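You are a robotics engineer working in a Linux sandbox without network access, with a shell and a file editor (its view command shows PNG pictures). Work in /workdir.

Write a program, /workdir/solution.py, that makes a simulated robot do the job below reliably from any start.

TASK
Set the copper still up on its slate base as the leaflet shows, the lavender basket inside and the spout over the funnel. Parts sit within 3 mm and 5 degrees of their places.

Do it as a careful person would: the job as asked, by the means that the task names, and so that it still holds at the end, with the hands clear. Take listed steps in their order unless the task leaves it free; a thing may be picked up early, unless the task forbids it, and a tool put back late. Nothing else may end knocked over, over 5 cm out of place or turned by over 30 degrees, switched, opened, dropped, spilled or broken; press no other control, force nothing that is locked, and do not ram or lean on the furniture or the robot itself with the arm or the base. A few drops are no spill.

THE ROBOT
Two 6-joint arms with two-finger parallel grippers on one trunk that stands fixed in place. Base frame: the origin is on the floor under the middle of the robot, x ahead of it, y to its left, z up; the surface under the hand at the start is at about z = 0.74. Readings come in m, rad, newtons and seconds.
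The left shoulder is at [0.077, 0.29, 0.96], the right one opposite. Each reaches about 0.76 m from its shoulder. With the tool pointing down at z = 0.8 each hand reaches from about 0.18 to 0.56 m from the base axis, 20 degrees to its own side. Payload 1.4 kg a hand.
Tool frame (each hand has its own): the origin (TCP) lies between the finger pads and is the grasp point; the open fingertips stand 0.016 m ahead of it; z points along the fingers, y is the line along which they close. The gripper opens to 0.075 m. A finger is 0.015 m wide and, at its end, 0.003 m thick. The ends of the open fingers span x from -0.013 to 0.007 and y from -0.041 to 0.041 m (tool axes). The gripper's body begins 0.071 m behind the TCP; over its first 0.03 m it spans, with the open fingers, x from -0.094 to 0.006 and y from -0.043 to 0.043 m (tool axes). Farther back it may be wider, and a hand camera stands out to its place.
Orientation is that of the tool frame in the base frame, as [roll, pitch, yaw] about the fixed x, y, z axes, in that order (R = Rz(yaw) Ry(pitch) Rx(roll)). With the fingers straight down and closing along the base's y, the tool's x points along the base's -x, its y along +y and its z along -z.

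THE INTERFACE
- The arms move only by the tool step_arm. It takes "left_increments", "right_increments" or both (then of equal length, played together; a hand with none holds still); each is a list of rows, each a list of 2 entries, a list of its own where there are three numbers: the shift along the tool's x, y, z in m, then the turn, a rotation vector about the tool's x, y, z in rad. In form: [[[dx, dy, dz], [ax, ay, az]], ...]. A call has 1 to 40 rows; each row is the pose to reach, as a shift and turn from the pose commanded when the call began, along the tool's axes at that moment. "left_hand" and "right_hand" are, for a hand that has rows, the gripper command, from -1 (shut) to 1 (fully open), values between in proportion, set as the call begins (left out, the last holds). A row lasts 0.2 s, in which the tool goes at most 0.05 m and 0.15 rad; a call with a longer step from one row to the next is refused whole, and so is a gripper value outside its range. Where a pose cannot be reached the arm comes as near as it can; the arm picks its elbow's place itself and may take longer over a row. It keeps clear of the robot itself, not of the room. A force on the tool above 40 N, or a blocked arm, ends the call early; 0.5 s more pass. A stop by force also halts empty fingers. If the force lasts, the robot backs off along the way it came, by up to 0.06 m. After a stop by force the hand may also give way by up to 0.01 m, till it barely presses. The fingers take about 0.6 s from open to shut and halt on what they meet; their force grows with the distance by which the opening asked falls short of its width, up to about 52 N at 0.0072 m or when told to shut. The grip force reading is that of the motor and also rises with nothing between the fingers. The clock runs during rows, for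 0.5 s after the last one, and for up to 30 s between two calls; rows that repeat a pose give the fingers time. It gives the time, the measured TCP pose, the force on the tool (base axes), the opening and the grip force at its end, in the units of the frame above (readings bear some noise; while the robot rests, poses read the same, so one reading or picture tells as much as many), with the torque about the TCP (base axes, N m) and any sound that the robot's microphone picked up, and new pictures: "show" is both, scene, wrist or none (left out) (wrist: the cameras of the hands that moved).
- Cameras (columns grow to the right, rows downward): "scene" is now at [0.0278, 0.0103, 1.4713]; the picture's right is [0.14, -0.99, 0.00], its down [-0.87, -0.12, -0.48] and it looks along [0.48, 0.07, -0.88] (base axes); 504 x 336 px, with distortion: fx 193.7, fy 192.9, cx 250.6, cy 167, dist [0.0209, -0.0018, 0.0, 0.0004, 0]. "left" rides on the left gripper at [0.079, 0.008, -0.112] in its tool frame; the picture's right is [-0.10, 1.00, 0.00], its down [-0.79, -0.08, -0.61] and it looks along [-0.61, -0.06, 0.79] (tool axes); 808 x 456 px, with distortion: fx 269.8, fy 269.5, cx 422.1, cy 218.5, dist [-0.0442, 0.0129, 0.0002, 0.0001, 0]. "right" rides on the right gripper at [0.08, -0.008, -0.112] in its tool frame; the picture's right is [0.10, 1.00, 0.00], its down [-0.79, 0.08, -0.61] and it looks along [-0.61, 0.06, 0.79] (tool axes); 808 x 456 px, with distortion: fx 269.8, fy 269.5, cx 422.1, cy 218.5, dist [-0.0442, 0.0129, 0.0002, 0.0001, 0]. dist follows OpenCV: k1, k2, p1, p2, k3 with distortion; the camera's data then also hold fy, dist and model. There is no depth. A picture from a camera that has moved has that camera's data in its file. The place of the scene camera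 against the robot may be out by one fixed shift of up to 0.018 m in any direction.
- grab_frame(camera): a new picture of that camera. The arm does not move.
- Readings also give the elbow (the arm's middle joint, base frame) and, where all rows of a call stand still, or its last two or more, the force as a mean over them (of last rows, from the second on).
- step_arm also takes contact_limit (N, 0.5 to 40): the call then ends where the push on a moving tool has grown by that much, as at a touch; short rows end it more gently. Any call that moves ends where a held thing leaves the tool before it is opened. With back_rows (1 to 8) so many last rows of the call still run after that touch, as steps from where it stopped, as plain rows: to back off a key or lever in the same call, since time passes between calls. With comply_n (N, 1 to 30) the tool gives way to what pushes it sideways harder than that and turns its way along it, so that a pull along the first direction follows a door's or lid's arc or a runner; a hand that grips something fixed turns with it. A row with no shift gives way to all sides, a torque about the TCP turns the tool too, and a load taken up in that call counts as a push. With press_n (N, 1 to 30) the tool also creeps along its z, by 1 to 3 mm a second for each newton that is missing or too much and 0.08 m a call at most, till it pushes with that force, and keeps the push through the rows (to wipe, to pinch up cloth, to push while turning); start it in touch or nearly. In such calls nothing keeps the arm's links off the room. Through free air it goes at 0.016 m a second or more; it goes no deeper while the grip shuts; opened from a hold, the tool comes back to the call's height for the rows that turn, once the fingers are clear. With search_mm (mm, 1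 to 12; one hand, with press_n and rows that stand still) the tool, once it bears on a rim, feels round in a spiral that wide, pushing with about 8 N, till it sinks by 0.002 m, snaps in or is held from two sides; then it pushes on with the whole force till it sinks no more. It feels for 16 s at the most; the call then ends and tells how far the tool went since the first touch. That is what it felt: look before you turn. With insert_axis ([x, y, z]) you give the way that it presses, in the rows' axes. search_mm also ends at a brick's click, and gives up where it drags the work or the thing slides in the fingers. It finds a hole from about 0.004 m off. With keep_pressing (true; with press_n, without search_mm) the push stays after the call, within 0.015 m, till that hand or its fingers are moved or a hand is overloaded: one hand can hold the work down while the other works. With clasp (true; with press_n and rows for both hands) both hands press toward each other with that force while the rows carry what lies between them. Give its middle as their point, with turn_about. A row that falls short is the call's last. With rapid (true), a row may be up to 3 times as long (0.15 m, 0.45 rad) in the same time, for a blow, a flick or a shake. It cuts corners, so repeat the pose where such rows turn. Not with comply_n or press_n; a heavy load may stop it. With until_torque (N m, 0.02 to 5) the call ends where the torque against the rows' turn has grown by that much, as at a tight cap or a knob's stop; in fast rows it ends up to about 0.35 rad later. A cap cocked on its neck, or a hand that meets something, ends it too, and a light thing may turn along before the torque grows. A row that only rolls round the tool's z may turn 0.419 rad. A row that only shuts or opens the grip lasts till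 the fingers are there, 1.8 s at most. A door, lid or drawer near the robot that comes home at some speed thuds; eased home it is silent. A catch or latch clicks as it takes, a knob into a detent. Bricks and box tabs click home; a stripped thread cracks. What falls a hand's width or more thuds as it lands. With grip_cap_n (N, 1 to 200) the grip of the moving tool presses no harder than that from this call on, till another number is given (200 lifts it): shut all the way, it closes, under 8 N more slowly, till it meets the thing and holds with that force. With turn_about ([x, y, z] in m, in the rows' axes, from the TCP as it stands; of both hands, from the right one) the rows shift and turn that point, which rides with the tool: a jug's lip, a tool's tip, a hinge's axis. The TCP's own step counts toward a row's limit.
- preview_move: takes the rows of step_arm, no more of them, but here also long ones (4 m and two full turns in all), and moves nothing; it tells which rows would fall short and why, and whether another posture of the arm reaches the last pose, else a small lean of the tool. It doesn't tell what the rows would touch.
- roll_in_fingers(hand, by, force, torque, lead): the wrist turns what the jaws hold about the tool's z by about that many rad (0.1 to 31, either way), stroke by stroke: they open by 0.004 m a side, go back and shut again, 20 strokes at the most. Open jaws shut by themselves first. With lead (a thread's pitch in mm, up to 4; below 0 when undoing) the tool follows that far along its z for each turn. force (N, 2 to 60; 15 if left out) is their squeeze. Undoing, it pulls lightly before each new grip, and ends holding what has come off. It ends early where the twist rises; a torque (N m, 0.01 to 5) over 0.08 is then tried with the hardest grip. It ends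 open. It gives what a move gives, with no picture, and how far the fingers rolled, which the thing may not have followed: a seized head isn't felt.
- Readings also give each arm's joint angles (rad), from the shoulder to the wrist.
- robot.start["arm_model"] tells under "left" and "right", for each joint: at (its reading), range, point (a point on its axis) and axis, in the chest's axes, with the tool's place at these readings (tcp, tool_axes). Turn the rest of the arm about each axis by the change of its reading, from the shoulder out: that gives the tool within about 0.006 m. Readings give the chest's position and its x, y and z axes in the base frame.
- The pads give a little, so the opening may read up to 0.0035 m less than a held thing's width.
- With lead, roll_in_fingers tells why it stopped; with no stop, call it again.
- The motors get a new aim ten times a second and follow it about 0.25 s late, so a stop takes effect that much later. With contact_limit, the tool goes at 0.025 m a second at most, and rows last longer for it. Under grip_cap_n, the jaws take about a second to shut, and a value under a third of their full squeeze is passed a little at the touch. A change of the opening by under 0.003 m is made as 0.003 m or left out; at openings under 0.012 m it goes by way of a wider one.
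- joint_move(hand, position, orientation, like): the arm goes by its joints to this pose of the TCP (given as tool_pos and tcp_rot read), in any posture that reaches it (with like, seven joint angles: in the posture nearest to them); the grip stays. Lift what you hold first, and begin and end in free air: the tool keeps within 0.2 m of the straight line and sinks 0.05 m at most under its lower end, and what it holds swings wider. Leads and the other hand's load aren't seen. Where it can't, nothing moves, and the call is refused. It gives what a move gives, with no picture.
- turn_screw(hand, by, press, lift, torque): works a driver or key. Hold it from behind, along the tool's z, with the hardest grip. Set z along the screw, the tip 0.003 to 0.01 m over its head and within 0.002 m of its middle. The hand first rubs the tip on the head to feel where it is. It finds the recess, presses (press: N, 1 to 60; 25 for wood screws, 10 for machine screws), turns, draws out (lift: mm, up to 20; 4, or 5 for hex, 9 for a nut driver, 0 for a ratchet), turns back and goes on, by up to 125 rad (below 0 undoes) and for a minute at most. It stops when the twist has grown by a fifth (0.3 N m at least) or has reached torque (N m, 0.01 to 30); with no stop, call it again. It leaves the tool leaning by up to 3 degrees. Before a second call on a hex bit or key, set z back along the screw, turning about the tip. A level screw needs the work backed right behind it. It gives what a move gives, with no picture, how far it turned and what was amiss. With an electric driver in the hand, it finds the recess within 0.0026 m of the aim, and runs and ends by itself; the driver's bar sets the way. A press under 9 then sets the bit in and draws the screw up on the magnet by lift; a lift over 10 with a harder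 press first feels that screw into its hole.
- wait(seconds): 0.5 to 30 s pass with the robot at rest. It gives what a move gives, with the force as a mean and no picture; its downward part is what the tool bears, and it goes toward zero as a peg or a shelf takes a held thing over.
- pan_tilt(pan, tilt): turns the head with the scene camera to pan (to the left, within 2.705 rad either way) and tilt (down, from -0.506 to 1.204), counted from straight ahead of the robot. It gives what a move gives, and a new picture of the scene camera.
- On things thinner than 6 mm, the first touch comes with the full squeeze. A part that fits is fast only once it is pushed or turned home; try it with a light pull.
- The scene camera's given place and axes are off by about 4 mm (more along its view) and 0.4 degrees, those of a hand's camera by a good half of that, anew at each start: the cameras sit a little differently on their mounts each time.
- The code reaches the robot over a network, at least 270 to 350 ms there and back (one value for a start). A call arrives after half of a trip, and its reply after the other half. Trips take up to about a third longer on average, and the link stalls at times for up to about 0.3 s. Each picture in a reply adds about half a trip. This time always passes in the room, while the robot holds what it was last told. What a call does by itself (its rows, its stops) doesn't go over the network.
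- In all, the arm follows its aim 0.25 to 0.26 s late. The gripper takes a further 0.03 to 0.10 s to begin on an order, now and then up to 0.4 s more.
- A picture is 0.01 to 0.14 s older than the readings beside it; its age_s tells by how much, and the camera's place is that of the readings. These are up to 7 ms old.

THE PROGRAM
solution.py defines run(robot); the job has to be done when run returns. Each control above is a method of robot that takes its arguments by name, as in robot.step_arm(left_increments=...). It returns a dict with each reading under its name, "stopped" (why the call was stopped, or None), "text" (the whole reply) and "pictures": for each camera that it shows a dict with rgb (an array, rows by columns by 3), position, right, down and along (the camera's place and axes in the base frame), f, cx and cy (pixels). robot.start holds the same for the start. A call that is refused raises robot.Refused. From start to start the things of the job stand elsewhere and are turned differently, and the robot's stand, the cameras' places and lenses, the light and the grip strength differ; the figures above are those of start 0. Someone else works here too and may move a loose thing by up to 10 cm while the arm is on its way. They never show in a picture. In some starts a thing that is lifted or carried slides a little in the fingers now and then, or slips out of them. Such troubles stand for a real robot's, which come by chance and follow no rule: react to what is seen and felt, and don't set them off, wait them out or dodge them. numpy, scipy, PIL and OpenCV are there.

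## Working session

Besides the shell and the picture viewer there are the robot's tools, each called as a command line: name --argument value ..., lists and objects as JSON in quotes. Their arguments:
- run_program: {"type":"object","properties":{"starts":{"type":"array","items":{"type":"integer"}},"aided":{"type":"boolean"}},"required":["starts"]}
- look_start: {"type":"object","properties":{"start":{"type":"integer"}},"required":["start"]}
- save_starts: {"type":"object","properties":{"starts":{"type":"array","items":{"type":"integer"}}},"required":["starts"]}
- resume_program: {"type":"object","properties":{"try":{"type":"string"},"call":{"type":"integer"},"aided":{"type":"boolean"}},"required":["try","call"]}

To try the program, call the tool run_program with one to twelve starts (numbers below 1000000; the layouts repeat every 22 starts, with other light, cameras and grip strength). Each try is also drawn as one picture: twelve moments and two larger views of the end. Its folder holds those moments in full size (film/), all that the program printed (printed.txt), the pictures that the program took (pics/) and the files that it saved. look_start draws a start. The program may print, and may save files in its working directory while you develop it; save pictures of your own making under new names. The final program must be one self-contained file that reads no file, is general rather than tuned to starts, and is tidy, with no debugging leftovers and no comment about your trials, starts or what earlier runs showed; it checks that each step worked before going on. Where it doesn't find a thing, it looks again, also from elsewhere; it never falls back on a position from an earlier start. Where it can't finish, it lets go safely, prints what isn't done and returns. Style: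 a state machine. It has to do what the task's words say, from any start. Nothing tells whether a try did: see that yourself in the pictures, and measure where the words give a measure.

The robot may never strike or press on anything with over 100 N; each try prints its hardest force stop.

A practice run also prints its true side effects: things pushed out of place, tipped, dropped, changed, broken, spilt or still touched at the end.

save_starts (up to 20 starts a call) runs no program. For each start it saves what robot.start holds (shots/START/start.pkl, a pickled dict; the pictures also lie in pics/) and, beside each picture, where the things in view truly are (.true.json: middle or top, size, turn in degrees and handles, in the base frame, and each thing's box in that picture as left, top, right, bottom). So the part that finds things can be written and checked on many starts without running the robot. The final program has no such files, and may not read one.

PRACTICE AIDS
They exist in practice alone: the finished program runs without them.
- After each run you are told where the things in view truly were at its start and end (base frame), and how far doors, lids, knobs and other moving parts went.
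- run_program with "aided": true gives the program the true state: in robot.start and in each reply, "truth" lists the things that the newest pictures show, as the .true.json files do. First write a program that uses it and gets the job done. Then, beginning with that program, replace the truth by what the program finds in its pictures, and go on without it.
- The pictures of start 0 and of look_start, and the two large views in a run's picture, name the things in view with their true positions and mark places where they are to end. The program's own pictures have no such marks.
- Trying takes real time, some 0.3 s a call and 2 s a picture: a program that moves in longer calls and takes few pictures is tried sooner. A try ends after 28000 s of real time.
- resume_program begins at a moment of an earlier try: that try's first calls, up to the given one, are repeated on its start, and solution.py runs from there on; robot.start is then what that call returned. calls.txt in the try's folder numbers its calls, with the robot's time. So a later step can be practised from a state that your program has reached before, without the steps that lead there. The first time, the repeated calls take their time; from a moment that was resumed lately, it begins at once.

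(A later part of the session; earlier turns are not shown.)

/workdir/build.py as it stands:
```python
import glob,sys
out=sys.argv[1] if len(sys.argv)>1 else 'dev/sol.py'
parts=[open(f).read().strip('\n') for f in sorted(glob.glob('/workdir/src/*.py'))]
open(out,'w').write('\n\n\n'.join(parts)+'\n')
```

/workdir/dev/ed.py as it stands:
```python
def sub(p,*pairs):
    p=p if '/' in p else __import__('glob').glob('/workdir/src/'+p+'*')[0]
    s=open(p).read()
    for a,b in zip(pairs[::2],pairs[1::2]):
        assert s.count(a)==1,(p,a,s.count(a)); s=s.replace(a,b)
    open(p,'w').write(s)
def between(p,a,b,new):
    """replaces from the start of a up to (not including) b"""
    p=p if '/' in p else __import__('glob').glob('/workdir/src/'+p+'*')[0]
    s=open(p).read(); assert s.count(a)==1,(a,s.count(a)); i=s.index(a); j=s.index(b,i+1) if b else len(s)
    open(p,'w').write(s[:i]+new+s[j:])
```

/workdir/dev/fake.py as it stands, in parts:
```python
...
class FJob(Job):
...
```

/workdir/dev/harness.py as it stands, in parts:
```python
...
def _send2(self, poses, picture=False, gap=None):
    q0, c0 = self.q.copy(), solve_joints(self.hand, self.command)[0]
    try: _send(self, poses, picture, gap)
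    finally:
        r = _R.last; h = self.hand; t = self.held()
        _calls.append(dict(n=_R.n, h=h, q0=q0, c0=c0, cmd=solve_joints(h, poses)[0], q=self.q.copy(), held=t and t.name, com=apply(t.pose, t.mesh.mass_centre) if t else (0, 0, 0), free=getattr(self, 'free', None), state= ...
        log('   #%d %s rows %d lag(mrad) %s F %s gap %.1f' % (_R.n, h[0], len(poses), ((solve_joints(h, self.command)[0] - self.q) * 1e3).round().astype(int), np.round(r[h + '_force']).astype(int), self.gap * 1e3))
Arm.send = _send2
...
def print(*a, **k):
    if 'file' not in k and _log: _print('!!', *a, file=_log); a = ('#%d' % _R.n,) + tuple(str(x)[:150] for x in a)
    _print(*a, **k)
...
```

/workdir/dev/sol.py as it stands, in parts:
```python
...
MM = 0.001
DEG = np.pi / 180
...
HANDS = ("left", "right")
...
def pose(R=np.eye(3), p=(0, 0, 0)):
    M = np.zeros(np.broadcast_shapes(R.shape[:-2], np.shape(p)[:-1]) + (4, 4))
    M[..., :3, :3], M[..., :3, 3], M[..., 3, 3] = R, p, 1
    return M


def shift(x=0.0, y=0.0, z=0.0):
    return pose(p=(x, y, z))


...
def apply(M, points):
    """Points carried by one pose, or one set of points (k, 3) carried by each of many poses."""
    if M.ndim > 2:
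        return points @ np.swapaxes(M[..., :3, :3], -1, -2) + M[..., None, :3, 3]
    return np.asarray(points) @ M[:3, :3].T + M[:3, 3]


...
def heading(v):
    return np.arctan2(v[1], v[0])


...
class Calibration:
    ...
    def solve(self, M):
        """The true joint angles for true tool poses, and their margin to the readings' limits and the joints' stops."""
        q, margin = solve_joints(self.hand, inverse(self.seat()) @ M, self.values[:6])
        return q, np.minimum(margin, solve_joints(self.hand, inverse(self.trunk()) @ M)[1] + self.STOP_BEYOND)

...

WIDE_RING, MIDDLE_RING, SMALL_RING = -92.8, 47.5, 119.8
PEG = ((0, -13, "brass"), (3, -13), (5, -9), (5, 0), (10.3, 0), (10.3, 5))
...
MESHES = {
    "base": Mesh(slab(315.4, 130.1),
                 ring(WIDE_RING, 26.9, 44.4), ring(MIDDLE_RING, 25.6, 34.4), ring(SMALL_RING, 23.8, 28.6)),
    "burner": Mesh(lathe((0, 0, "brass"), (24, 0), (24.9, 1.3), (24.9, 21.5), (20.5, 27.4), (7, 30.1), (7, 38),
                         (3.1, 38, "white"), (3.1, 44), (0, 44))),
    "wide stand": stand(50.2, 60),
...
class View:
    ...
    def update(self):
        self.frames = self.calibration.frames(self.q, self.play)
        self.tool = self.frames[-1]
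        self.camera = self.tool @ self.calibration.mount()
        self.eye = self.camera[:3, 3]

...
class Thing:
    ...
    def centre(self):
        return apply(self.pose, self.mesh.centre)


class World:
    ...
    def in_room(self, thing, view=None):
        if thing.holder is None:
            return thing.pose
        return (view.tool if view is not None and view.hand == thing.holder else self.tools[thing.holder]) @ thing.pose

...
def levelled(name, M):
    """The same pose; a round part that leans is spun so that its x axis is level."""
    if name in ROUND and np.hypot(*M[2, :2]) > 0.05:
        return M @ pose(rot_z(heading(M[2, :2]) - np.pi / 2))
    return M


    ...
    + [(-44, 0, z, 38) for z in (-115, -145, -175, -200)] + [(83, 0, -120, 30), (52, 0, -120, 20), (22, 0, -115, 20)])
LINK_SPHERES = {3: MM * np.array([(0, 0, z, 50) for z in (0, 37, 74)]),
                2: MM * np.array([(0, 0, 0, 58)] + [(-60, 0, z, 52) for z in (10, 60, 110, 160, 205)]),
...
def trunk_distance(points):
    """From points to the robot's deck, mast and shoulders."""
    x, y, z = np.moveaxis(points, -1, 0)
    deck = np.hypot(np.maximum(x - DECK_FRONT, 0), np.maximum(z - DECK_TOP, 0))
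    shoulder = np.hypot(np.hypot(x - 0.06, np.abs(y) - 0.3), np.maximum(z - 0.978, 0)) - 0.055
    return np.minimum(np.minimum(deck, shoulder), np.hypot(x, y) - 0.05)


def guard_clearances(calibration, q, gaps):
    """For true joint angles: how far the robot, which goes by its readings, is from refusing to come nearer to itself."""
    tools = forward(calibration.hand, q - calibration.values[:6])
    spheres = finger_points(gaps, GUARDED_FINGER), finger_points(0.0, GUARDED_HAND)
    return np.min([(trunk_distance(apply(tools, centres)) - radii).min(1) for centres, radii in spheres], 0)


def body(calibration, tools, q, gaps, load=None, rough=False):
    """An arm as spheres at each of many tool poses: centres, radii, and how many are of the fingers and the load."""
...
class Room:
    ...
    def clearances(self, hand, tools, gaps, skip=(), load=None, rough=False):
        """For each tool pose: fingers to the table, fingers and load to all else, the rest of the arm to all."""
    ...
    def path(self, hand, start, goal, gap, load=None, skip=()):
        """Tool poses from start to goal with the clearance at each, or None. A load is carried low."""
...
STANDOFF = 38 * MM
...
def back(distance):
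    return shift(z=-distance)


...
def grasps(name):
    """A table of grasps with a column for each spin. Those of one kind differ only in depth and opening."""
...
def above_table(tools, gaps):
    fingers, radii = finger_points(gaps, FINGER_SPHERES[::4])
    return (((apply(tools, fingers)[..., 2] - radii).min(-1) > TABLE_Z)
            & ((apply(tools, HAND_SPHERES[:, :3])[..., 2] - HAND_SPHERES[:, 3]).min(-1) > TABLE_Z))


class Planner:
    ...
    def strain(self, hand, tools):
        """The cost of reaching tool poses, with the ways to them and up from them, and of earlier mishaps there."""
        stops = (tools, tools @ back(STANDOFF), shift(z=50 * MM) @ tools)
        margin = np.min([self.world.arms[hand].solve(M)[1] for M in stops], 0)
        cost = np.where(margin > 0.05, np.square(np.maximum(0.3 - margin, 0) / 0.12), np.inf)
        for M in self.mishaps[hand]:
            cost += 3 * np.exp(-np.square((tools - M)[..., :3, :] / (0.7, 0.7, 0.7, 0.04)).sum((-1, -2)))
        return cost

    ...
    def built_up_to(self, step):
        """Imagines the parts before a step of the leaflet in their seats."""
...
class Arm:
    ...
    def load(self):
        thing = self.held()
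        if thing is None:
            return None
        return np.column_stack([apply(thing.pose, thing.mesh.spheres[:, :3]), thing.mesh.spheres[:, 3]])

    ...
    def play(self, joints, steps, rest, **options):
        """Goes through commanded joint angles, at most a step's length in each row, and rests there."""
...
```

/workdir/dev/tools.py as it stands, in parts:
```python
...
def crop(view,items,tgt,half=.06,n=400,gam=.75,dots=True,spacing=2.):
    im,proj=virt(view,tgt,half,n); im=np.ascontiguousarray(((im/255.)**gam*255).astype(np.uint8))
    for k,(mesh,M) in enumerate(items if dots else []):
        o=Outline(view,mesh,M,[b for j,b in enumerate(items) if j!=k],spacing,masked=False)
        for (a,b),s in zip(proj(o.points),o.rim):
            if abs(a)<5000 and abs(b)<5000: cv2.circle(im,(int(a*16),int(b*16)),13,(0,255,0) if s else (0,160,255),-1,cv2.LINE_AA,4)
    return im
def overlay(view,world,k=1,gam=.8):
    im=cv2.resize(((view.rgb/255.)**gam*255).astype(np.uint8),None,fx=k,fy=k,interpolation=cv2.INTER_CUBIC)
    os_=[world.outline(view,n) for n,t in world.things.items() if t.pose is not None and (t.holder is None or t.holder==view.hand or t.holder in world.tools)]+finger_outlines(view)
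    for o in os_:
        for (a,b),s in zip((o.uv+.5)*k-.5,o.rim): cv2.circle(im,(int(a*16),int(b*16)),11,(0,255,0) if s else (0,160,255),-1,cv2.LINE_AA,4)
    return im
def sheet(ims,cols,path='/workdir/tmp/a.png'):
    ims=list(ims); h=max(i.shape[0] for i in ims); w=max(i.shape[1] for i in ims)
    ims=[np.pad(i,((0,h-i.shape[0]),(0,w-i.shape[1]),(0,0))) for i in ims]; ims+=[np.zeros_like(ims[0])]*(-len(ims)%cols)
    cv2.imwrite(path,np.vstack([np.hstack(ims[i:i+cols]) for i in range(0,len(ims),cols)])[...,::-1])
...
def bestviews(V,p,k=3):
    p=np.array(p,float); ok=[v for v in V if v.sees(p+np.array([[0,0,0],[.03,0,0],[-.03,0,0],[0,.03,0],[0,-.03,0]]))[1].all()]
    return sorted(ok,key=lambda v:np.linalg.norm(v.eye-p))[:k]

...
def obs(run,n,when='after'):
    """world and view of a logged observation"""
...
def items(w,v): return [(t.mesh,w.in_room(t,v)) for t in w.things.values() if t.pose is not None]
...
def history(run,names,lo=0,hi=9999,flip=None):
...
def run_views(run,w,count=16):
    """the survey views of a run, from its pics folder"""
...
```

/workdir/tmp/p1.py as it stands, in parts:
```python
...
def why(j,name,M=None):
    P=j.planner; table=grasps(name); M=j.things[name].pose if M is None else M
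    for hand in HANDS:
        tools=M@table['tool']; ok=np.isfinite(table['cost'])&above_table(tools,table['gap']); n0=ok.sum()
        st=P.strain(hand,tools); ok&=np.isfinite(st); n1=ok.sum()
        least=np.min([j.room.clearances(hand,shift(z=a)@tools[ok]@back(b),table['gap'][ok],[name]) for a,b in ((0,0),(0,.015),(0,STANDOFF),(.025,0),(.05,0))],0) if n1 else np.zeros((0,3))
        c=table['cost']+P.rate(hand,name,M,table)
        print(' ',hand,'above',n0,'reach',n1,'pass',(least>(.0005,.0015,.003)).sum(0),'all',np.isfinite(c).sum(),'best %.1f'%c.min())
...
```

```bash
cd /workdir && cat > tmp/e.py <<'E'
from ed import *
sub('60','''LINK_SPHERES = {3: MM * np.array([(0, 0, z, 50) for z in (0, 37, 74)]),''','''LINK_SPHERES = {3: MM * np.array([(0, 0, z, 46) for z in (0, 37, 74)] + [(-30, 0, 60, 44), (-60, 0, 74, 45)]),''')
sub('30','-92.8, 47.5, 119.8','-92.5, 47.5, 119.6')
sub('65','cost += 3 * np.exp','cost += 8 * np.exp')
E
./py tmp/e.py; python build.py; cat dev/surveytest.py; cat dev/fake.py; cat tmp/p1.py; cat fk
```

```text
from tools import *
def offline_job():
    j=Job.__new__(Job); j.world=World(); j.things=j.world.things; j.room=Room(j.world); j.planner=Planner(j.world,j.room); j.arms={}; j.missing={}; return j
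def test(key):
    j=offline_job(); w=j.world
    if key.isdigit(): n=int(key); V=survey(n,w); T=alltruth(n)
    else: n=int(key.split('start')[1]); V=run_views(key,w); T=truth(n)
    t0=time.time(); ok=locate_base(w,V); t1=time.time(); j.map_table(V); t2=time.time()
    R=rel_truth(T); B=inverse(w.things['base'].pose); s=''
    for k,t in w.things.items():
        if t.pose is None: s+=' MISSING %s'%k
        elif k in R:
            e=(apply(B,t.centre())*1e3-R[k][0])
            if np.linalg.norm(e)>5: s+=' %s %s'%(k,e.round())
    print(key,ok,'%.0f+%.0fs'%(t1-t0,t2-t1),s,flush=True)
    pickle.dump(dict(world=w.snapshot(),edges=(j.room.near_edge,j.room.right_edge),H=j.room.heights,plays=[v.play for v in V]),open(f'/workdir/tmp/map{n}.pkl','wb'))
def mapped(n):
    j=offline_job(); d=pickle.load(open(f'/workdir/tmp/map{n}.pkl','rb')); j.world.restore(d['world']); j.room.near_edge,j.room.right_edge=d['edges']; j.room.set_clutter(d['H'])
    for h in HANDS: j.room.set_arm(h,PARK[h],0.07); j.world.tools[h]=PARK[h]
    return j
if __name__=='__main__':
    for k in sys.argv[1:]: test(k)
"""The state machine on an ideal robot with perfect sight. fake.py MAP[:seed[:pdrop[:pmove]]] ..."""
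from surveytest import *
import sol
Arm.FRICTION=Arm.FRICTION*0; Arm.GIVE=Arm.GIVE*0
class FArm(Arm):
    def __init__(s,job,hand):
        s.job,s.room,s.world,s.hand=job,job.room,job.world,hand; s.calibration=s.world.arms[hand]; s.q=s.calibration.joints_for(PARK[hand]); s.command=forward(hand,s.q); s.gap=.075; s.drag,s.bias=np.zeros((2,6)); s.picture=None; s.refresh()
    def send(s,poses,picture=False,gap=None):
        j=s.job; j.calls+=1; j.rows+=len(poses)
        if gap is not None: s.gap=j.move.grasp['width'] if gap==0 else min(gap,.075)
        q,m=solve_joints(s.hand,poses); g=guard_clearances(s.calibration,q+s.calibration.values[:6],np.full(len(q),s.gap))
        if m.min()<0 or g.min()<0: j.log.append('(%s margin %.2f guard %.0f)'%(j.st,m.min(),g.min()*1e3))
        if j.st in('approach','carry','plan','inspect','recover','lift') and len(poses)>3:
            T=np.array([s.calibration.frames(a,0)[-1] for a in q[1:]]); c=s.room.clearances(s.hand,T,s.gap,[j.name],s.load())
            if c[:,1:].min()<0: j.log.append('(%s HIT %.0f)'%(j.st,c[:,1:].min()*1e3))
        s.command=poses[-1]; s.q=q[-1]; s.refresh()
        if j.st=='carry' and s.held() is not None and j.rng.random()<j.pdrop and j.drops<2:
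            j.drops+=1; n=s.held().name; k=j.rng.integers(len(poses)); at=(poses[k]@s.held().pose)[:3,3]
            j.truth[n]=j.random_rest(n,at,.06,True); s.gap=0.; raise Trouble('dropped at %s roll %.0f'%(j.truth[n][:2,3].round(2),angle_between(j.truth[n][:3,2],Z)/DEG))
class FJob(Job):
    def __init__(s,n,seed=0,pdrop=0,pmove=0):
        o=mapped(n); s.__dict__.update(o.__dict__); s.agenda=None; s.setbacks=collections.Counter(); s.move=s.giver=None; s.last_view=None; s.lowerings=0
        s.calls=s.rows=s.drops=s.moves=0; s.log=[]; s.truth={}; s.rng=np.random.default_rng(seed); s.pdrop,s.pmove=pdrop,pmove; s.st=''
        s.arms={h:FArm(s,h) for h in HANDS}
    def random_rest(s,n,at,r,tumble):
        mesh=MESHES[n]
        for k in range(3000):
            rolls=resting_rolls(n)[:2 if n=='funnel' else 9]
            if tumble: M=shift(*at[:2]+s.rng.normal(0,r*(.6+k/300),2))@lying(mesh,rot_z(s.rng.uniform(0,6.3))@rot_x(rolls[0] if s.rng.random()<.5 else s.rng.choice(rolls)))
            else: M=shift(*s.rng.uniform(-.07,.07,2))@s.things[n].pose
            P=apply(M,mesh.spheres[:,:3]); c=apply(M,mesh.centre)
            if s.room.distances(P,0,[n]).min()>(.004 if tumble else .012) and c[0]>s.room.near_edge+.02 and c[1]>s.room.right_edge+.02: return M
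        return s.things[n].pose
    def observe(s,arm,retake=True):
        for n,M in list(s.truth.items()):
            if s.things[n].pose is not None and s.things[n].holder is None: s.missing[n]=s.things[n].centre()
        s.last_view=type('V',(),dict(eye=(arm.tool@MOUNT[arm.hand])[:3,3])); return s.last_view
    def seek(s,name):
        s.world.put(name,s.truth.pop(name),[.001]*6); del s.missing[name]
    def enter(s,state):
        s.st=state.__name__; t0=time.time()
        if s.st=='approach':
            m=s.move; s.log.append('%s:%s%s%.0f'%(s.name[:4],m.hand[0],{'seat':'','table':'T','air':'A'}[m.onto],m.cost))
            if s.giver is None and s.rng.random()<s.pmove and s.moves<2 and apply(s.part.pose,s.part.mesh.corners)[:,2].min()<TABLE_Z+.003:
                s.moves+=1; s.truth[s.name]=s.random_rest(s.name,None,0,False); s.log.append('moved to %s'%s.truth[s.name][:2,3].round(2))
        r=super().enter(state)
        if time.time()-t0>25: s.log.append('(%s %.0fs)'%(s.st,time.time()-t0))
        return r
def play(key,verbose=False):
    a=key.split(':'); j=FJob(int(a[0]),*[f(x) for f,x in zip((int,float,float),a[1:])]); t0=time.time()
    sol.print=lambda t: j.log.append('!'+t.split(': ',1)[-1])
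    state=j.take_stock
    while state is not None: state=j.enter(state)
    L=[x for x in j.log if verbose or x[0] in '!(m' or 'T' in x or 'A' in x or float(x.split(':')[1].lstrip('lrTA'))>6]
    L=[k+(' x%d'%n if n>1 else '') for k,n in ((k,len(list(g))) for k,g in itertools.groupby(L))]
    print(key,'%d calls %.0fs'%(j.calls,time.time()-t0),' '.join(L)[:900],flush=True); return j
if __name__=='__main__':
    for k in sys.argv[1:]:
        try: play(k)
        except Exception as e:
            import traceback; print(k,'CRASH',repr(e)[:100],[(f.name,f.lineno) for f in traceback.extract_tb(e.__traceback__)[-3:]])
from fake import *
def why(j,name,M=None):
    P=j.planner; table=grasps(name); M=j.things[name].pose if M is None else M
    for hand in HANDS:
        tools=M@table['tool']; ok=np.isfinite(table['cost'])&above_table(tools,table['gap']); n0=ok.sum()
        st=P.strain(hand,tools); ok&=np.isfinite(st); n1=ok.sum()
        least=np.min([j.room.clearances(hand,shift(z=a)@tools[ok]@back(b),table['gap'][ok],[name]) for a,b in ((0,0),(0,.015),(0,STANDOFF),(.025,0),(.05,0))],0) if n1 else np.zeros((0,3))
        c=table['cost']+P.rate(hand,name,M,table)
        print(' ',hand,'above',n0,'reach',n1,'pass',(least>(.0005,.0015,.003)).sum(0),'all',np.isfinite(c).sum(),'best %.1f'%c.min())
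if __name__=='__main__':
  for n,name in ((1,'thermometer'),(21,'pipe')):
    j=FJob(n); M=j.things[name].pose=levelled(name,j.things[name].pose); print(n,name,apply(M,MESHES[name].centre),'z',M[:3,2],'x',M[:3,0],'base',j.things['base'].pose[:2,3],'block',j.things['block'].pose[:2,3],heading(j.things['block'].pose[:3,0])/DEG)
    why(j,name); print(j.planner.time_to_fetch(name))
    with j.planner.built_up_to(name): why(j,name)
#!/bin/bash
cd /workdir; python build.py; printf '%s\n' "$@" | xargs -P2 -n1 ./py dev/fake.py
```

```bash
cd /workdir && printf '%s\n' 021_start5 021_start7 021_start10 021_start12 021_start14 021_start16 021_start18 021_start20 | xargs -P2 -n1 ./py dev/surveytest.py; ./fk 5 7 10 12 14 16 18 20 2>&1 | cut -c1-300
```

```text
021_start5 True 3+14s 
021_start7 True 4+14s 
021_start12 True 4+15s 
021_start10 True 3+18s 
021_start14 True 4+14s 
021_start16 True 4+14s 
021_start18 True 4+15s 
021_start20 True 4+18s 
5 137 calls 14s !The still is set up.
7 137 calls 15s ther:r8 !The still is set up.
12 147 calls 17s ther:rT20 !The still is set up.
10 155 calls 22s ther:lT14 pipe:rA13 !The still is set up.
14 163 calls 28s pot:r8 pipe:rT9 ther:rT18 !The still is set up.
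16 161 calls 27s pipe:rT10 ther:rT20 !The still is set up.
20 157 calls 26s ther:lT18 pipe:rA12 !The still is set up.
18 163 calls 41s funn:rT14 (lift HIT -2) pipe:rT9 !no grasp is within reach x11 !thermometer
```

```bash
cd /workdir && cat > tmp/q.py <<'E'
import sys; sys.path.insert(0,'tmp')
from p1 import *
j=FJob(18); name='thermometer'; M=j.things[name].pose=levelled(name,j.things[name].pose)
print(apply(M,MESHES[name].centre),'z',M[:3,2],'block',j.things['block'].pose[:2,3],heading(j.things['block'].pose[:3,0])/DEG, j.room.near_edge,j.room.right_edge)
for k in j.things: print(k, j.things[k].centre().round(3), end='; ')
print(); why(j,name)
table=grasps(name); hand='right'; tools=M@table['tool']; ok=np.isfinite(table['cost'])&above_table(tools,table['gap'])&np.isfinite(j.planner.strain(hand,tools))
T=tools[ok]; G=table[ok]; cal_=j.world.arms[hand]
L=[]
for a,b in ((0,0),(0,.015),(0,STANDOFF),(.025,0),(.05,0)):
    t=shift(z=a)@T@back(b); q=cal_.solve(t)[0]; c=j.room.clearances(hand,t,G['gap'],[name]); C,R,n=body(cal_,t,q,G['gap'])
    L.append(np.column_stack([c,guard_clearances(cal_,q,G['gap']),(trunk_distance(C)-R)[:,n:].min(1)]))
L=np.min(L,0)*1e3
for k in np.argsort(-np.minimum(L[:,1],L[:,2]))[:14]: print(L[k],'z',T[k,:3,2],'x',T[k,:3,0],G['point'][k]*1e3,G['gap'][k], G['cost'][k])
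w=j.world; V=run_views('021_start18',w); 
for v,p in zip(V,pickle.load(open('tmp/map18.pkl','rb'))['plays']): v.play[:]=p; v.update()
c=apply(M,MESHES[name].centre); sheet([crop(v,items(w,v),c,.12,500) for v in bestviews(V,c,2)],2)
E
./py tmp/q.py
```

```text
[ 0.19 -0.23  0.75] z [ 0.05 -0.99 -0.1 ] block [ 0.37 -0.22] 179.97865558696716 0.16 -0.408
base [ 0.39 -0.03  0.75]; burner [0.23 0.22 0.76]; wide stand [0.35 0.32 0.77]; boiler [0.56 0.36 0.78]; basket [0.34 0.19 0.77]; dome [0.51 0.2  0.78]; flask [ 0.37 -0.31  0.77]; funnel [ 0.18 -0.15  0.76]; tall stand [ 0.24 -0.33  0.79]; pot [ 0.52 -0.32  0.79]; pipe [ 0.43 -0.22  0.79]; thermometer [ 0.19 -0.23  0.75]; block [ 0.37 -0.22  0.76]; 
  left above 598 reach 106 pass [29  0  1] all 0 best inf
  right above 598 reach 398 pass [276   0   1] all 0 best inf
[ 0.61 -1.35  1.58  7.59  1.58] z [-0.26  0.08 -0.96] x [ 0.05 -0.99 -0.1 ] [ 0.  0. 45.] 0.0178 2.9428851126703073
[-0.28 -1.57  1.99  7.83  1.99] z [-0.26  0.08 -0.96] x [ 0.05 -0.99 -0.1 ] [ 0.  0. 54.] 0.0178 4.940138275688983
[ 1.31 -1.63 -0.39  4.02  1.46] z [-0.23 -0.26 -0.94] x [-0.13  0.96 -0.24] [ 0.  0. 20.] 0.024399999999999998 8.798104622569165
[-0.79 -1.74  1.99  6.68  1.99] z [-0.26  0.08 -0.96] x [ 0.05 -0.99 -0.1 ] [ 0.  0. 54.] 0.0218 4.2101281828841675
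[ 0.8  -1.83 -0.39  2.12  1.46] z [-0.23 -0.26 -0.94] x [-0.13  0.96 -0.24] [ 0.  0. 20.] 0.028399999999999998 8.012322558341095
[ 0.1  -1.86  1.58  6.48  1.58] z [-0.26  0.08 -0.96] x [ 0.05 -0.99 -0.1 ] [ 0.  0. 45.] 0.0218 2.2105924478939047
[ 0.69 -1.86 -0.02 -1.02  0.45] z [-0.26  0.08 -0.96] x [ 0.05 -0.99 -0.1 ] [ 0.  0. 20.] 0.0364 5.90552928769509
[ 2.24 -1.88  0.45  4.7   0.45] z [-0.26  0.08 -0.96] x [ 0.05 -0.99 -0.1 ] [ 0.  0. 20.] 0.024399999999999998 6.947123016817566
[ 1.72 -1.94  0.45  2.79  0.45] z [-0.26  0.08 -0.96] x [ 0.05 -0.99 -0.1 ] [ 0.  0. 20.] 0.028399999999999998 6.201548988533526
[-0.09 -2.01 -1.62  3.65  1.11] z [-0.23 -0.26 -0.94] x [-0.13  0.96 -0.24] [ 0.  0. 20.] 0.024399999999999998 8.051152185836166
[ 0.28 -2.07  0.06  2.38  0.06] z [-0.26  0.08 -0.96] x [ 0.05 -0.99 -0.1 ] [ 0.  0. 20.] 0.028399999999999998 5.497408970755379
[ 0.79 -2.09  0.06  4.29  0.06] z [-0.26  0.08 -0.96] x [ 0.05 -0.99 -0.1 ] [ 0.  0. 20.] 0.024399999999999998 6.352447202873445
[-0.83 -2.13  1.19  7.18  1.19] z [-0.26  0.08 -0.96] x [ 0.05 -0.99 -0.1 ] [ 0.  0. 45.] 0.0178 2.114411210350995
[-2.43 -2.27  9.9   8.9  20.45] z [-0.41 -0.44 -0.8 ] x [-0.29  0.89 -0.35] [ 0.  0. 20.] 0.024399999999999998 10.028195490349672
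```

View /workdir/tmp/a.png

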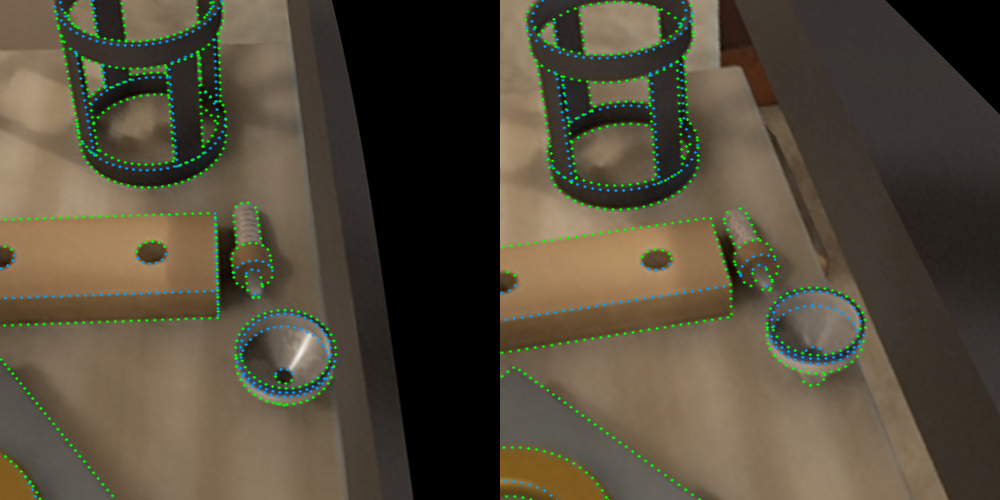

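```bash
cd /workdir && cat > tmp/q.py <<'E'
import sys; sys.path.insert(0,'tmp')
from p1 import *
j=FJob(18); name='thermometer'; M=j.things[name].pose=levelled(name,j.things[name].pose)
table=grasps(name)
with j.planner.built_up_to(name):
 for hand in HANDS:
  tools=M@table['tool']; ok=np.isfinite(table['cost'])&above_table(tools,table['gap'])&np.isfinite(j.planner.strain(hand,tools))
  T=tools[ok]; G=table[ok]; cal_=j.world.arms[hand]
  L=[]
  for a,b in ((0,0),(0,.015),(0,STANDOFF),(.025,0),(.05,0)):
    t=shift(z=a)@T@back(b); q=cal_.solve(t)[0]; c=j.room.clearances(hand,t,G['gap'],[name]); C,R,n=body(cal_,t,q,G['gap'])
    L.append(np.column_stack([c,guard_clearances(cal_,q,G['gap']),(trunk_distance(C)-R)[:,n:].min(1)]))
  L=np.min(L,0)*1e3
  for k in np.argsort(-np.minimum(L[:,1],L[:,2]))[:8]: print(hand[0],L[k],'z',T[k,:3,2],'x',T[k,:3,0],G['point'][k]*1e3,G['gap'][k].round(3), G['cost'][k].round(1))
E
./py tmp/q.py
```

```text
l [-2.43 -2.27 -1.79  4.48 20.45] z [-0.41 -0.44 -0.8 ] x [-0.29  0.89 -0.35] [ 0.  0. 20.] 0.024 10.0
l [-2.2  -2.8  -2.49 -2.65 -2.49] z [-0.17 -0.57 -0.8 ] x [-0.2   0.82 -0.54] [ 0.  0. 45.] 0.018 7.4
l [ 0.3  -2.14 -3.02 -4.02 -0.81] z [-0.21 -0.42 -0.88] x [-0.17  0.9  -0.39] [ 0.  0. 20.] 0.024 10.0
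l [-1.02 -2.49 -3.35 -4.35 -1.12] z [-0.21 -0.42 -0.88] x [-0.17  0.9  -0.39] [ 0.  0. 20.] 0.024 9.2
l [-0.22 -1.96 -4.96 -5.96 -0.81] z [-0.21 -0.42 -0.88] x [-0.17  0.9  -0.39] [ 0.  0. 20.] 0.028 9.2
l [-1.54 -2.49 -5.29 -6.29 -1.12] z [-0.21 -0.42 -0.88] x [-0.17  0.9  -0.39] [ 0.  0. 20.] 0.028 8.5
l [-0.58 -1.81 -5.31 -6.31 -3.62] z [-0.17 -0.57 -0.8 ] x [-0.2   0.82 -0.54] [ 0.  0. 20.] 0.024 11.5
l [-1.78 -2.78 -5.59 -6.59 -3.88] z [-0.17 -0.57 -0.8 ] x [-0.2   0.82 -0.54] [ 0.  0. 20.] 0.024 10.7
r [ 0.13 -0.65  5.66  8.84  5.66] z [-0.26  0.08 -0.96] x [-0.05  0.99  0.1 ] [ 0.  0. 54.] 0.018 4.9
r [-2.38 -1.06  5.63  7.53  5.63] z [-0.26  0.42 -0.87] x [-0.05 -0.91 -0.42] [ 0.  0. 54.] 0.018 4.1
r [-2.9  -1.13  5.63  5.64  5.63] z [-0.26  0.42 -0.87] x [-0.05 -0.91 -0.42] [ 0.  0. 54.] 0.022 3.3
r [-1.9  -1.25  5.97  6.27  5.97] z [-0.27  0.26 -0.93] x [-0.   -0.96 -0.26] [ 0.  0. 54.] 0.022 3.7
r [ 0.61 -1.35  1.58  7.59  1.58] z [-0.26  0.08 -0.96] x [ 0.05 -0.99 -0.1 ] [ 0.  0. 45.] 0.018 2.9
r [ 1.02 -1.37  5.25  8.51  5.25] z [-0.26  0.08 -0.96] x [-0.05  0.99  0.1 ] [ 0.  0. 45.] 0.018 2.9
r [-2.34 -1.41  4.19  6.6   4.19] z [-0.25  0.57 -0.78] x [-0.09 -0.82 -0.57] [ 0.  0. 45.] 0.018 1.9
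r [ 2.65 -1.42  4.12  4.6   4.12] z [-0.26  0.08 -0.96] x [-0.05  0.99  0.1 ] [ 0.  0. 20.] 0.024 6.9
```

```bash
cd /workdir && grep -n "^APPROACH pipe\|!!" runs/021_start18/log.txt | head; awk '/^APPROACH pipe/{f=1} /^APPROACH therm/{f=0} f' runs/021_start18/log.txt | sed 's/ play.*missing//; s/lag(mrad)//; s/ real [0-9]*//; s/  */ /g' | awk '/^ miss/{printf "%s",$0; next} {printf "\n%s",$0}' | cut -c1-190 | head -90 | tail -62
```

```text
410:APPROACH pipe #163 t=430 real 573 right table cost 9.2 lean 53/20
449:APPROACH pipe #178 t=475 real 617 left seat cost 1.3 lean 10/68
485:!! pipe: it stays 9 mm above its seat
504:!! pipe: it stays 7 mm above its seat
528:APPROACH pipe #209 t=545 real 713 left seat cost 3.5 lean 9/82
569:!! thermometer: no grasp is within reach
575:!! thermometer: no grasp is within reach
581:!! thermometer: no grasp is within reach
587:!! thermometer: no grasp is within reach
593:!! thermometer: no grasp is within reach
APPROACH pipe #178 t=475 left seat cost 1.3 lean 10/68
 #179 r rows 27 [-4 2 -4 2 -2 -5] F [-1 0 0] gap 30.4 miss [travel] 1.1
 #180 l rows 11 [-6 -1 -4 4 -2 -7] F [-2 1 0] gap 29.6 miss [travel] 2.0
 OBS #180 dome 0.50/18 d0.1|pipe 0.65/159 d1.9 [] 1.3s
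 #181 l rows 7 [ 3 -6 9 -2 -4 0] F [0 0 0] gap 29.6 miss [-0.2 -1. -1.7] 0.4deg
 OBS #181 wide 0.47/87 d0.1|pipe 0.62/208 d0.8 [] 0.7s
GRASP pipe #181 t=492 
 #182 l rows 5 [ 3 -2 4 5 -6 5] F [ 0 -1 1] gap 29.6 miss [ 0. -1. -1.4] 0.3deg
 #183 l rows 2 [ 0 -5 -1 8 -7 3] F [ 1 -1 0] gap 29.6 miss [-0.8 0.7 -0.9] 0.2deg
 #184 l rows 2 [-1 -6 0 3 -4 -2] F [0 0 0] gap 29.6 miss [-0.1 0.9 0.5] 0.4deg
 #185 l rows 1 [ 0 -5 -1 6 -3 -1] F [ 1 -1 0] gap 11.2
LIFT pipe #185 t=498 
 #186 l rows 5 [ 0 -14 -2 9 -5 0] F [ 0 0 -1] gap 11.2 miss [ 1.7 -0.5 0. ] 0.3deg
CARRY pipe #186 t=500 
 #187 l rows 20 [ -3 -1 -4 -16 3 -8] F [1 0 0] gap 11.2 miss [travel] 1.4
 OBS #187 pipe 0.87/167 d0.7 [] 1.0s
 #188 l rows 4 [ -3 0 0 -24 -2 -9] F [0 1 1] gap 11.2 miss [travel] 0.8
 OBS #188 pipe 0.90/166 d0.2 [] 0.8s
LOWER pipe #188 t=508 
 #189 l rows 2 [ -4 -3 -4 -15 -5 -5] F [0 0 0] gap 11.2 miss [-0.4 0.4 -1.1] 0.2deg
 #190 l rows 2 [ -3 -4 -2 -19 -6 -1] F [0 1 0] gap 11.2 miss [-0.2 -0.1 -0.9] 0.3deg
 #191 l rows 5 [-3 11 1 3 -7 -2] F [-2 2 2] gap 11.2 miss [ 0.7 -1.2 10.9] 2.1deg
 #192 l rows 3 [-2 8 -2 24 -8 -2] F [-2 2 1] gap 11.2 miss [ 0.7 -1.6 13.2] 2.9deg
!! pipe: it stays 9 mm above its seat
RECOVER pipe #192 t=514 
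 #193 l rows 1 [-4 -5 -1 13 -7 -2] F [0 1 0] gap 11.2
 #194 l rows 4 [ -3 -12 -7 -9 -5 -4] F [-1 1 -1] gap 11.2 miss [0.3 0.4 0.3] 0.2deg
CARRY pipe #194 t=517 
 #195 l rows 3 [ -3 -15 -4 -11 -4 -5] F [ 0 0 -2] gap 11.2 miss [travel] 0.9
 #196 l rows 1 [ -3 -15 -4 -11 -4 -5] F [ 0 0 -2] gap 11.2
 OBS #196 boile 0.53/30 d0.1|pipe 0.90/165 d0.3 [] 0.9s
LOWER pipe #196 t=521 
 #197 l rows 3 [ -7 -4 -2 -11 -11 -6] F [0 1 0] gap 11.2 miss [ 0.1 1.1 -0.6] 0.1deg
 #198 l rows 2 [ -4 -6 -1 -12 -9 -7] F [1 1 1] gap 11.2 miss [-0.5 -0.5 -0.8] 0.1deg
 #199 l rows 5 [ -5 5 0 7 -16 -3] F [1 2 1] gap 11.2 miss [-0.4 -0.9 8.5] 1.7deg
 #200 l rows 3 [ -3 9 2 12 -15 0] F [-3 2 3] gap 11.2 miss [-0.8 -1.8 11.3] 2.1deg
!! pipe: it stays 7 mm above its seat
RECOVER pipe #200 t=528 
 #201 l rows 1 [-5 1 0 1 -6 0] F [ 1 -1 -2] gap 11.2
 #202 l rows 5 [ 0 -12 -3 -16 3 -4] F [-1 0 -2] gap 11.2 miss [ 1.2 -0.5 -0.2] 0.2deg
CARRY pipe #202 t=531 
 #203 l rows 19 [ 1 2 -11 15 1 -2] F [-2 1 0] gap 11.2 miss [travel] 1.2
 OBS #203 pipe 0.89/163 d0.4 [] 0.3s
LOWER pipe #203 t=536 
 #204 l rows 3 [ 0 -5 10 -1 6 -4] F [0 0 0] gap 11.2 miss [ 2. 0. -0.3] 0.2deg
 #205 l rows 2 [ 0 -6 12 -2 3 -3] F [1 0 0] gap 11.2 miss [ 1.1 -0.6 0.1] 0.1deg
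 #206 l rows 2 [-2 1 11 -7 1 -2] F [0 0 2] gap 11.2 miss [ 0.5 -0.2 2.2] 0.2deg
RELEASE pipe #206 t=540 
 #207 l rows 1 [-2 0 1 -1 -1 -1] F [ 0 0 -1] gap 11.2
 #208 l rows 1 [-1 0 1 -1 -1 -1] F [0 0 1] gap 30.4
 #209 l rows 11 [-2 -3 -8 5 5 -3] F [ 0 0 -1] gap 30.4 miss [-0.6 1. -0.3] 0.2deg
 OBS #209 pipe 0.94/160 d1.0 [] 0.5s
CHECK pipe #209 t=545 
PLAN pipe #209 t=545 
APPROACH pipe #209 t=545 left seat cost 3.5 lean 9/82
 #210 l rows 29 [-3 -8 5 0 0 -4] F [ 0 0 -1] gap 22.4 miss [travel] 1.2
 OBS #210 pipe 0.90/156 d0.4 [] 0.7s
 #211 l rows 7 [-3 6 -9 11 -2 -7] F [1 0 1] gap 22.4 miss [-1.3 1.3 -2.3] 0.1deg
 OBS #211 pipe 0.91/191 d0.3 [] 0.6s
GRASP pipe #211 t=558 
 #212 l rows 5 [-4 4 2 2 -6 -2] F [0 0 2] gap 22.2 miss [ 0.4 -0.2 -0.1] 0.4deg
 #213 l rows 1 [-2 4 1 6 -2 -2] F [0 1 2] gap 11.2
```

```bash
cd /workdir && cat > tmp/q.py <<'E'
from tools import *
history('021_start18',['pipe','pot','dome'],178,230)
ims=[]
for n in (181,188,196,203):
    w,v=obs('021_start18',n); P=w.in_room(w.things['pipe'],v); print(n,'pipe R in room',Rotation.from_matrix(P[:3,:3]).as_euler('xyz')/DEG, 'in tool', w.things['pipe'].pose[:3,3]*1e3)
    if n>181: ims.append(overlay(v,w,1)[:330,100:750])
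    else: ims.append(overlay(v,w,1)[:330,100:750])
sheet(ims,2)
E
./py tmp/q.py
```

```text
178 r  | pipe true [115.7 218.   10. ] yaw -58 tilt 91 err [-0.6 -0.5  7.5] -0.3 | pot true [ 64.8   0.1 145. ] yaw -7 tilt 0 err [-0.1  0.8  0.8] 6.6 | dome true [-93.8  -1.5 173. ] yaw -150 tilt 0 err [-0.1  0.9  1.5]
180 l  | pipe true [115.7 218.   10. ] yaw -58 tilt 91 err [-0.6  0.3  5.3] 0.0 | pot true [ 64.8   0.1 145. ] yaw -7 tilt 0 err [0.8 1.8 0.8] 6.5 | dome true [-93.8  -1.5 173. ] yaw -150 tilt 0 err [0.1 1.4 1.3]
181 l  | pipe true [115.7 218.   10. ] yaw -58 tilt 91 err [-0.6  0.4  4.2] 0.0 | pot true [ 64.8   0.1 145. ] yaw -7 tilt 0 err [0.9 1.9 0.8] 6.5 | dome true [-93.8  -1.5 173. ] yaw -150 tilt 0 err [0.2 1.6 1.3]
187 l  | pipe* true [-20.3  -3.2 237. ] yaw -1 tilt 10 err [-0.5  3.5  1.2] 0.3 | pot true [ 64.8   0.1 145. ] yaw -7 tilt 0 err [0.8 1.7 0.8] 6.6 | dome true [-93.8  -1.5 173. ] yaw -150 tilt 0 err [0.  1.3 1.3]
188 l  | pipe* true [-23.2  -2.1 238. ] yaw -1 tilt 0 err [-0.3  2.7  1. ] 0.5 | pot true [ 64.8   0.1 145. ] yaw -7 tilt 0 err [0.6 1.8 0.9] 6.5 | dome true [-93.8  -1.5 173. ] yaw -150 tilt 0 err [-0.1  1.3  1.4]
196 l  | pipe* true [-22.5  -2.8 239. ] yaw 0 tilt 0 err [-1.1  3.   1. ] -0.4 | pot true [ 65.8  -1.9 145. ] yaw -7 tilt 0 err [-0.5  2.8  1.4] 6.5 | dome true [-93.1  -2.2 173. ] yaw -151 tilt 0 err [-0.9  1.5  1.4]
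203 l  | pipe* true [ 99.7 208.9  30. ] yaw 5 tilt 91 err [0.5 0.3 1.2] -0.1 | pot true [ 65.2  -2.7 145. ] yaw -7 tilt 0 err [0.  3.7 1.5] 6.5 | dome true [-93.1  -2.2 173. ] yaw -151 tilt 0 err [-1.   1.6  1.3]
209 l  | pipe true [ 98.5 207.3  10. ] yaw 6 tilt 91 err [1.  1.  1.2] -0.3 | pot true [ 65.2  -2.7 145. ] yaw -7 tilt 0 err [0.1 3.7 1.6] 6.7 | dome true [-93.1  -2.2 173. ] yaw -151 tilt 0 err [-1.   1.6  1.5]
210 l  | pipe true [ 98.5 207.3  10. ] yaw 6 tilt 91 err [1.  1.  0.7] -0.3 | pot true [ 65.2  -2.7 145. ] yaw -7 tilt 0 err [0.5 3.4 1.2] 6.6 | dome true [-93.1  -2.2 173. ] yaw -151 tilt 0 err [-0.8  1.6  1.4]
211 l  | pipe true [ 98.5 207.3  10. ] yaw 6 tilt 91 err [1.  1.1 0.9] -0.4 | pot true [ 65.2  -2.7 145. ] yaw -7 tilt 0 err [0.7 3.4 0.9] 6.6 | dome true [-93.1  -2.2 173. ] yaw -151 tilt 0 err [-0.6  1.6  1.4]
215 l  | pipe* true [-22.8   0.  239. ] yaw -1 tilt 1 err [0.2 0.2 0.4] 3.4 | pot true [ 65.2  -2.7 145. ] yaw -7 tilt 0 err [0.7 3.3 1. ] 6.6 | dome true [-93.1  -2.2 173. ] yaw -151 tilt 0 err [0.2 1.2 1.6]
222 l  | pipe true [-21.4   0.2 216. ] yaw 1 tilt 0 err [0.1 0.5 0.3] 1.1 | pot true [ 65.6  -0.5 145. ] yaw -7 tilt 0 err [0.2 1.4 0.6] 6.6 | dome true [-92.4  -1.4 173. ] yaw -151 tilt 0 err [-0.4  0.6  1.2]
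224 r  | pipe true [-21.4   0.2 216. ] yaw 1 tilt 0 err [-0.2  0.4  0.2] 1.1 | pot true [ 65.6  -0.5 145. ] yaw -7 tilt 0 err [0.  1.3 0.5] 6.6 | dome true [-92.4  -1.4 173. ] yaw -151 tilt 0 err [-0.7  0.4  1.1]
225 r  | pipe true [-21.4   0.2 216. ] yaw 1 tilt 0 err [-0.3  0.3 -0.1] 1.1 | pot true [ 65.6  -0.5 145. ] yaw -7 tilt 0 err [-0.1  1.7  0.3] 6.6 | dome true [-92.4  -1.4 173. ] yaw -151 tilt 0 err [-0.7  0.3  0.8]
226 r  | pipe true [-21.4   0.2 216. ] yaw 1 tilt 0 err [-0.3  0.3 -0.2] 1.1 | pot true [ 65.6  -0.5 145. ] yaw -7 tilt 0 err [-0.1  1.7  0.3] 6.6 | dome true [-92.4  -1.4 173. ] yaw -151 tilt 0 err [-0.7  0.3  0.8]
227 r  | pipe true [-21.4   0.2 216. ] yaw 1 tilt 0 err [-0.3  0.1 -0.2] 1.1 | pot true [ 65.6  -0.5 145. ] yaw -7 tilt 0 err [-0.1  1.5  0.2] 6.6 | dome true [-92.4  -1.4 173. ] yaw -151 tilt 0 err [-0.7  0.2  0.8]
228 r  | pipe true [-21.4   0.2 216. ] yaw 1 tilt 0 err [-0.3  0.1 -0.1] 1.1 | pot true [ 65.6  -0.5 145. ] yaw -7 tilt 0 err [-0.1  1.5  0.2] 6.6 | dome true [-92.4  -1.4 173. ] yaw -151 tilt 0 err [-0.7  0.2  0.9]
229 r  | pipe true [-21.4   0.2 216. ] yaw 1 tilt 0 err [-0.2  0.2 -0.1] 1.1 | pot true [ 65.6  -0.5 145. ] yaw -7 tilt 0 err [-0.   1.6  0.3] 6.6 | dome true [-92.4  -1.4 173. ] yaw -151 tilt 0 err [-0.6  0.3  1. ]
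230 r  | pipe true [-21.4   0.2 216. ] yaw 1 tilt 0 err [-0.2  0.2 -0. ] 1.0 | pot true [ 65.6  -0.5 145. ] yaw -7 tilt 0 err [-0.1  1.5  0.3] 6.6 | dome true [-92.4  -1.4 173. ] yaw -151 tilt 0 err [-0.6  0.3  1.1]
181 pipe R in room [ 80.48  -1.88 -19.94] in tool [276.1  242.52 751.08]
188 pipe R in room [ 0.64  0.   37.48] in tool [57.78 24.03 14.75]
196 pipe R in room [ 0.2   0.13 37.54] in tool [57.86 24.14 14.87]
203 pipe R in room [90.99 -0.17 42.91] in tool [57.73 24.1  15.14]
```

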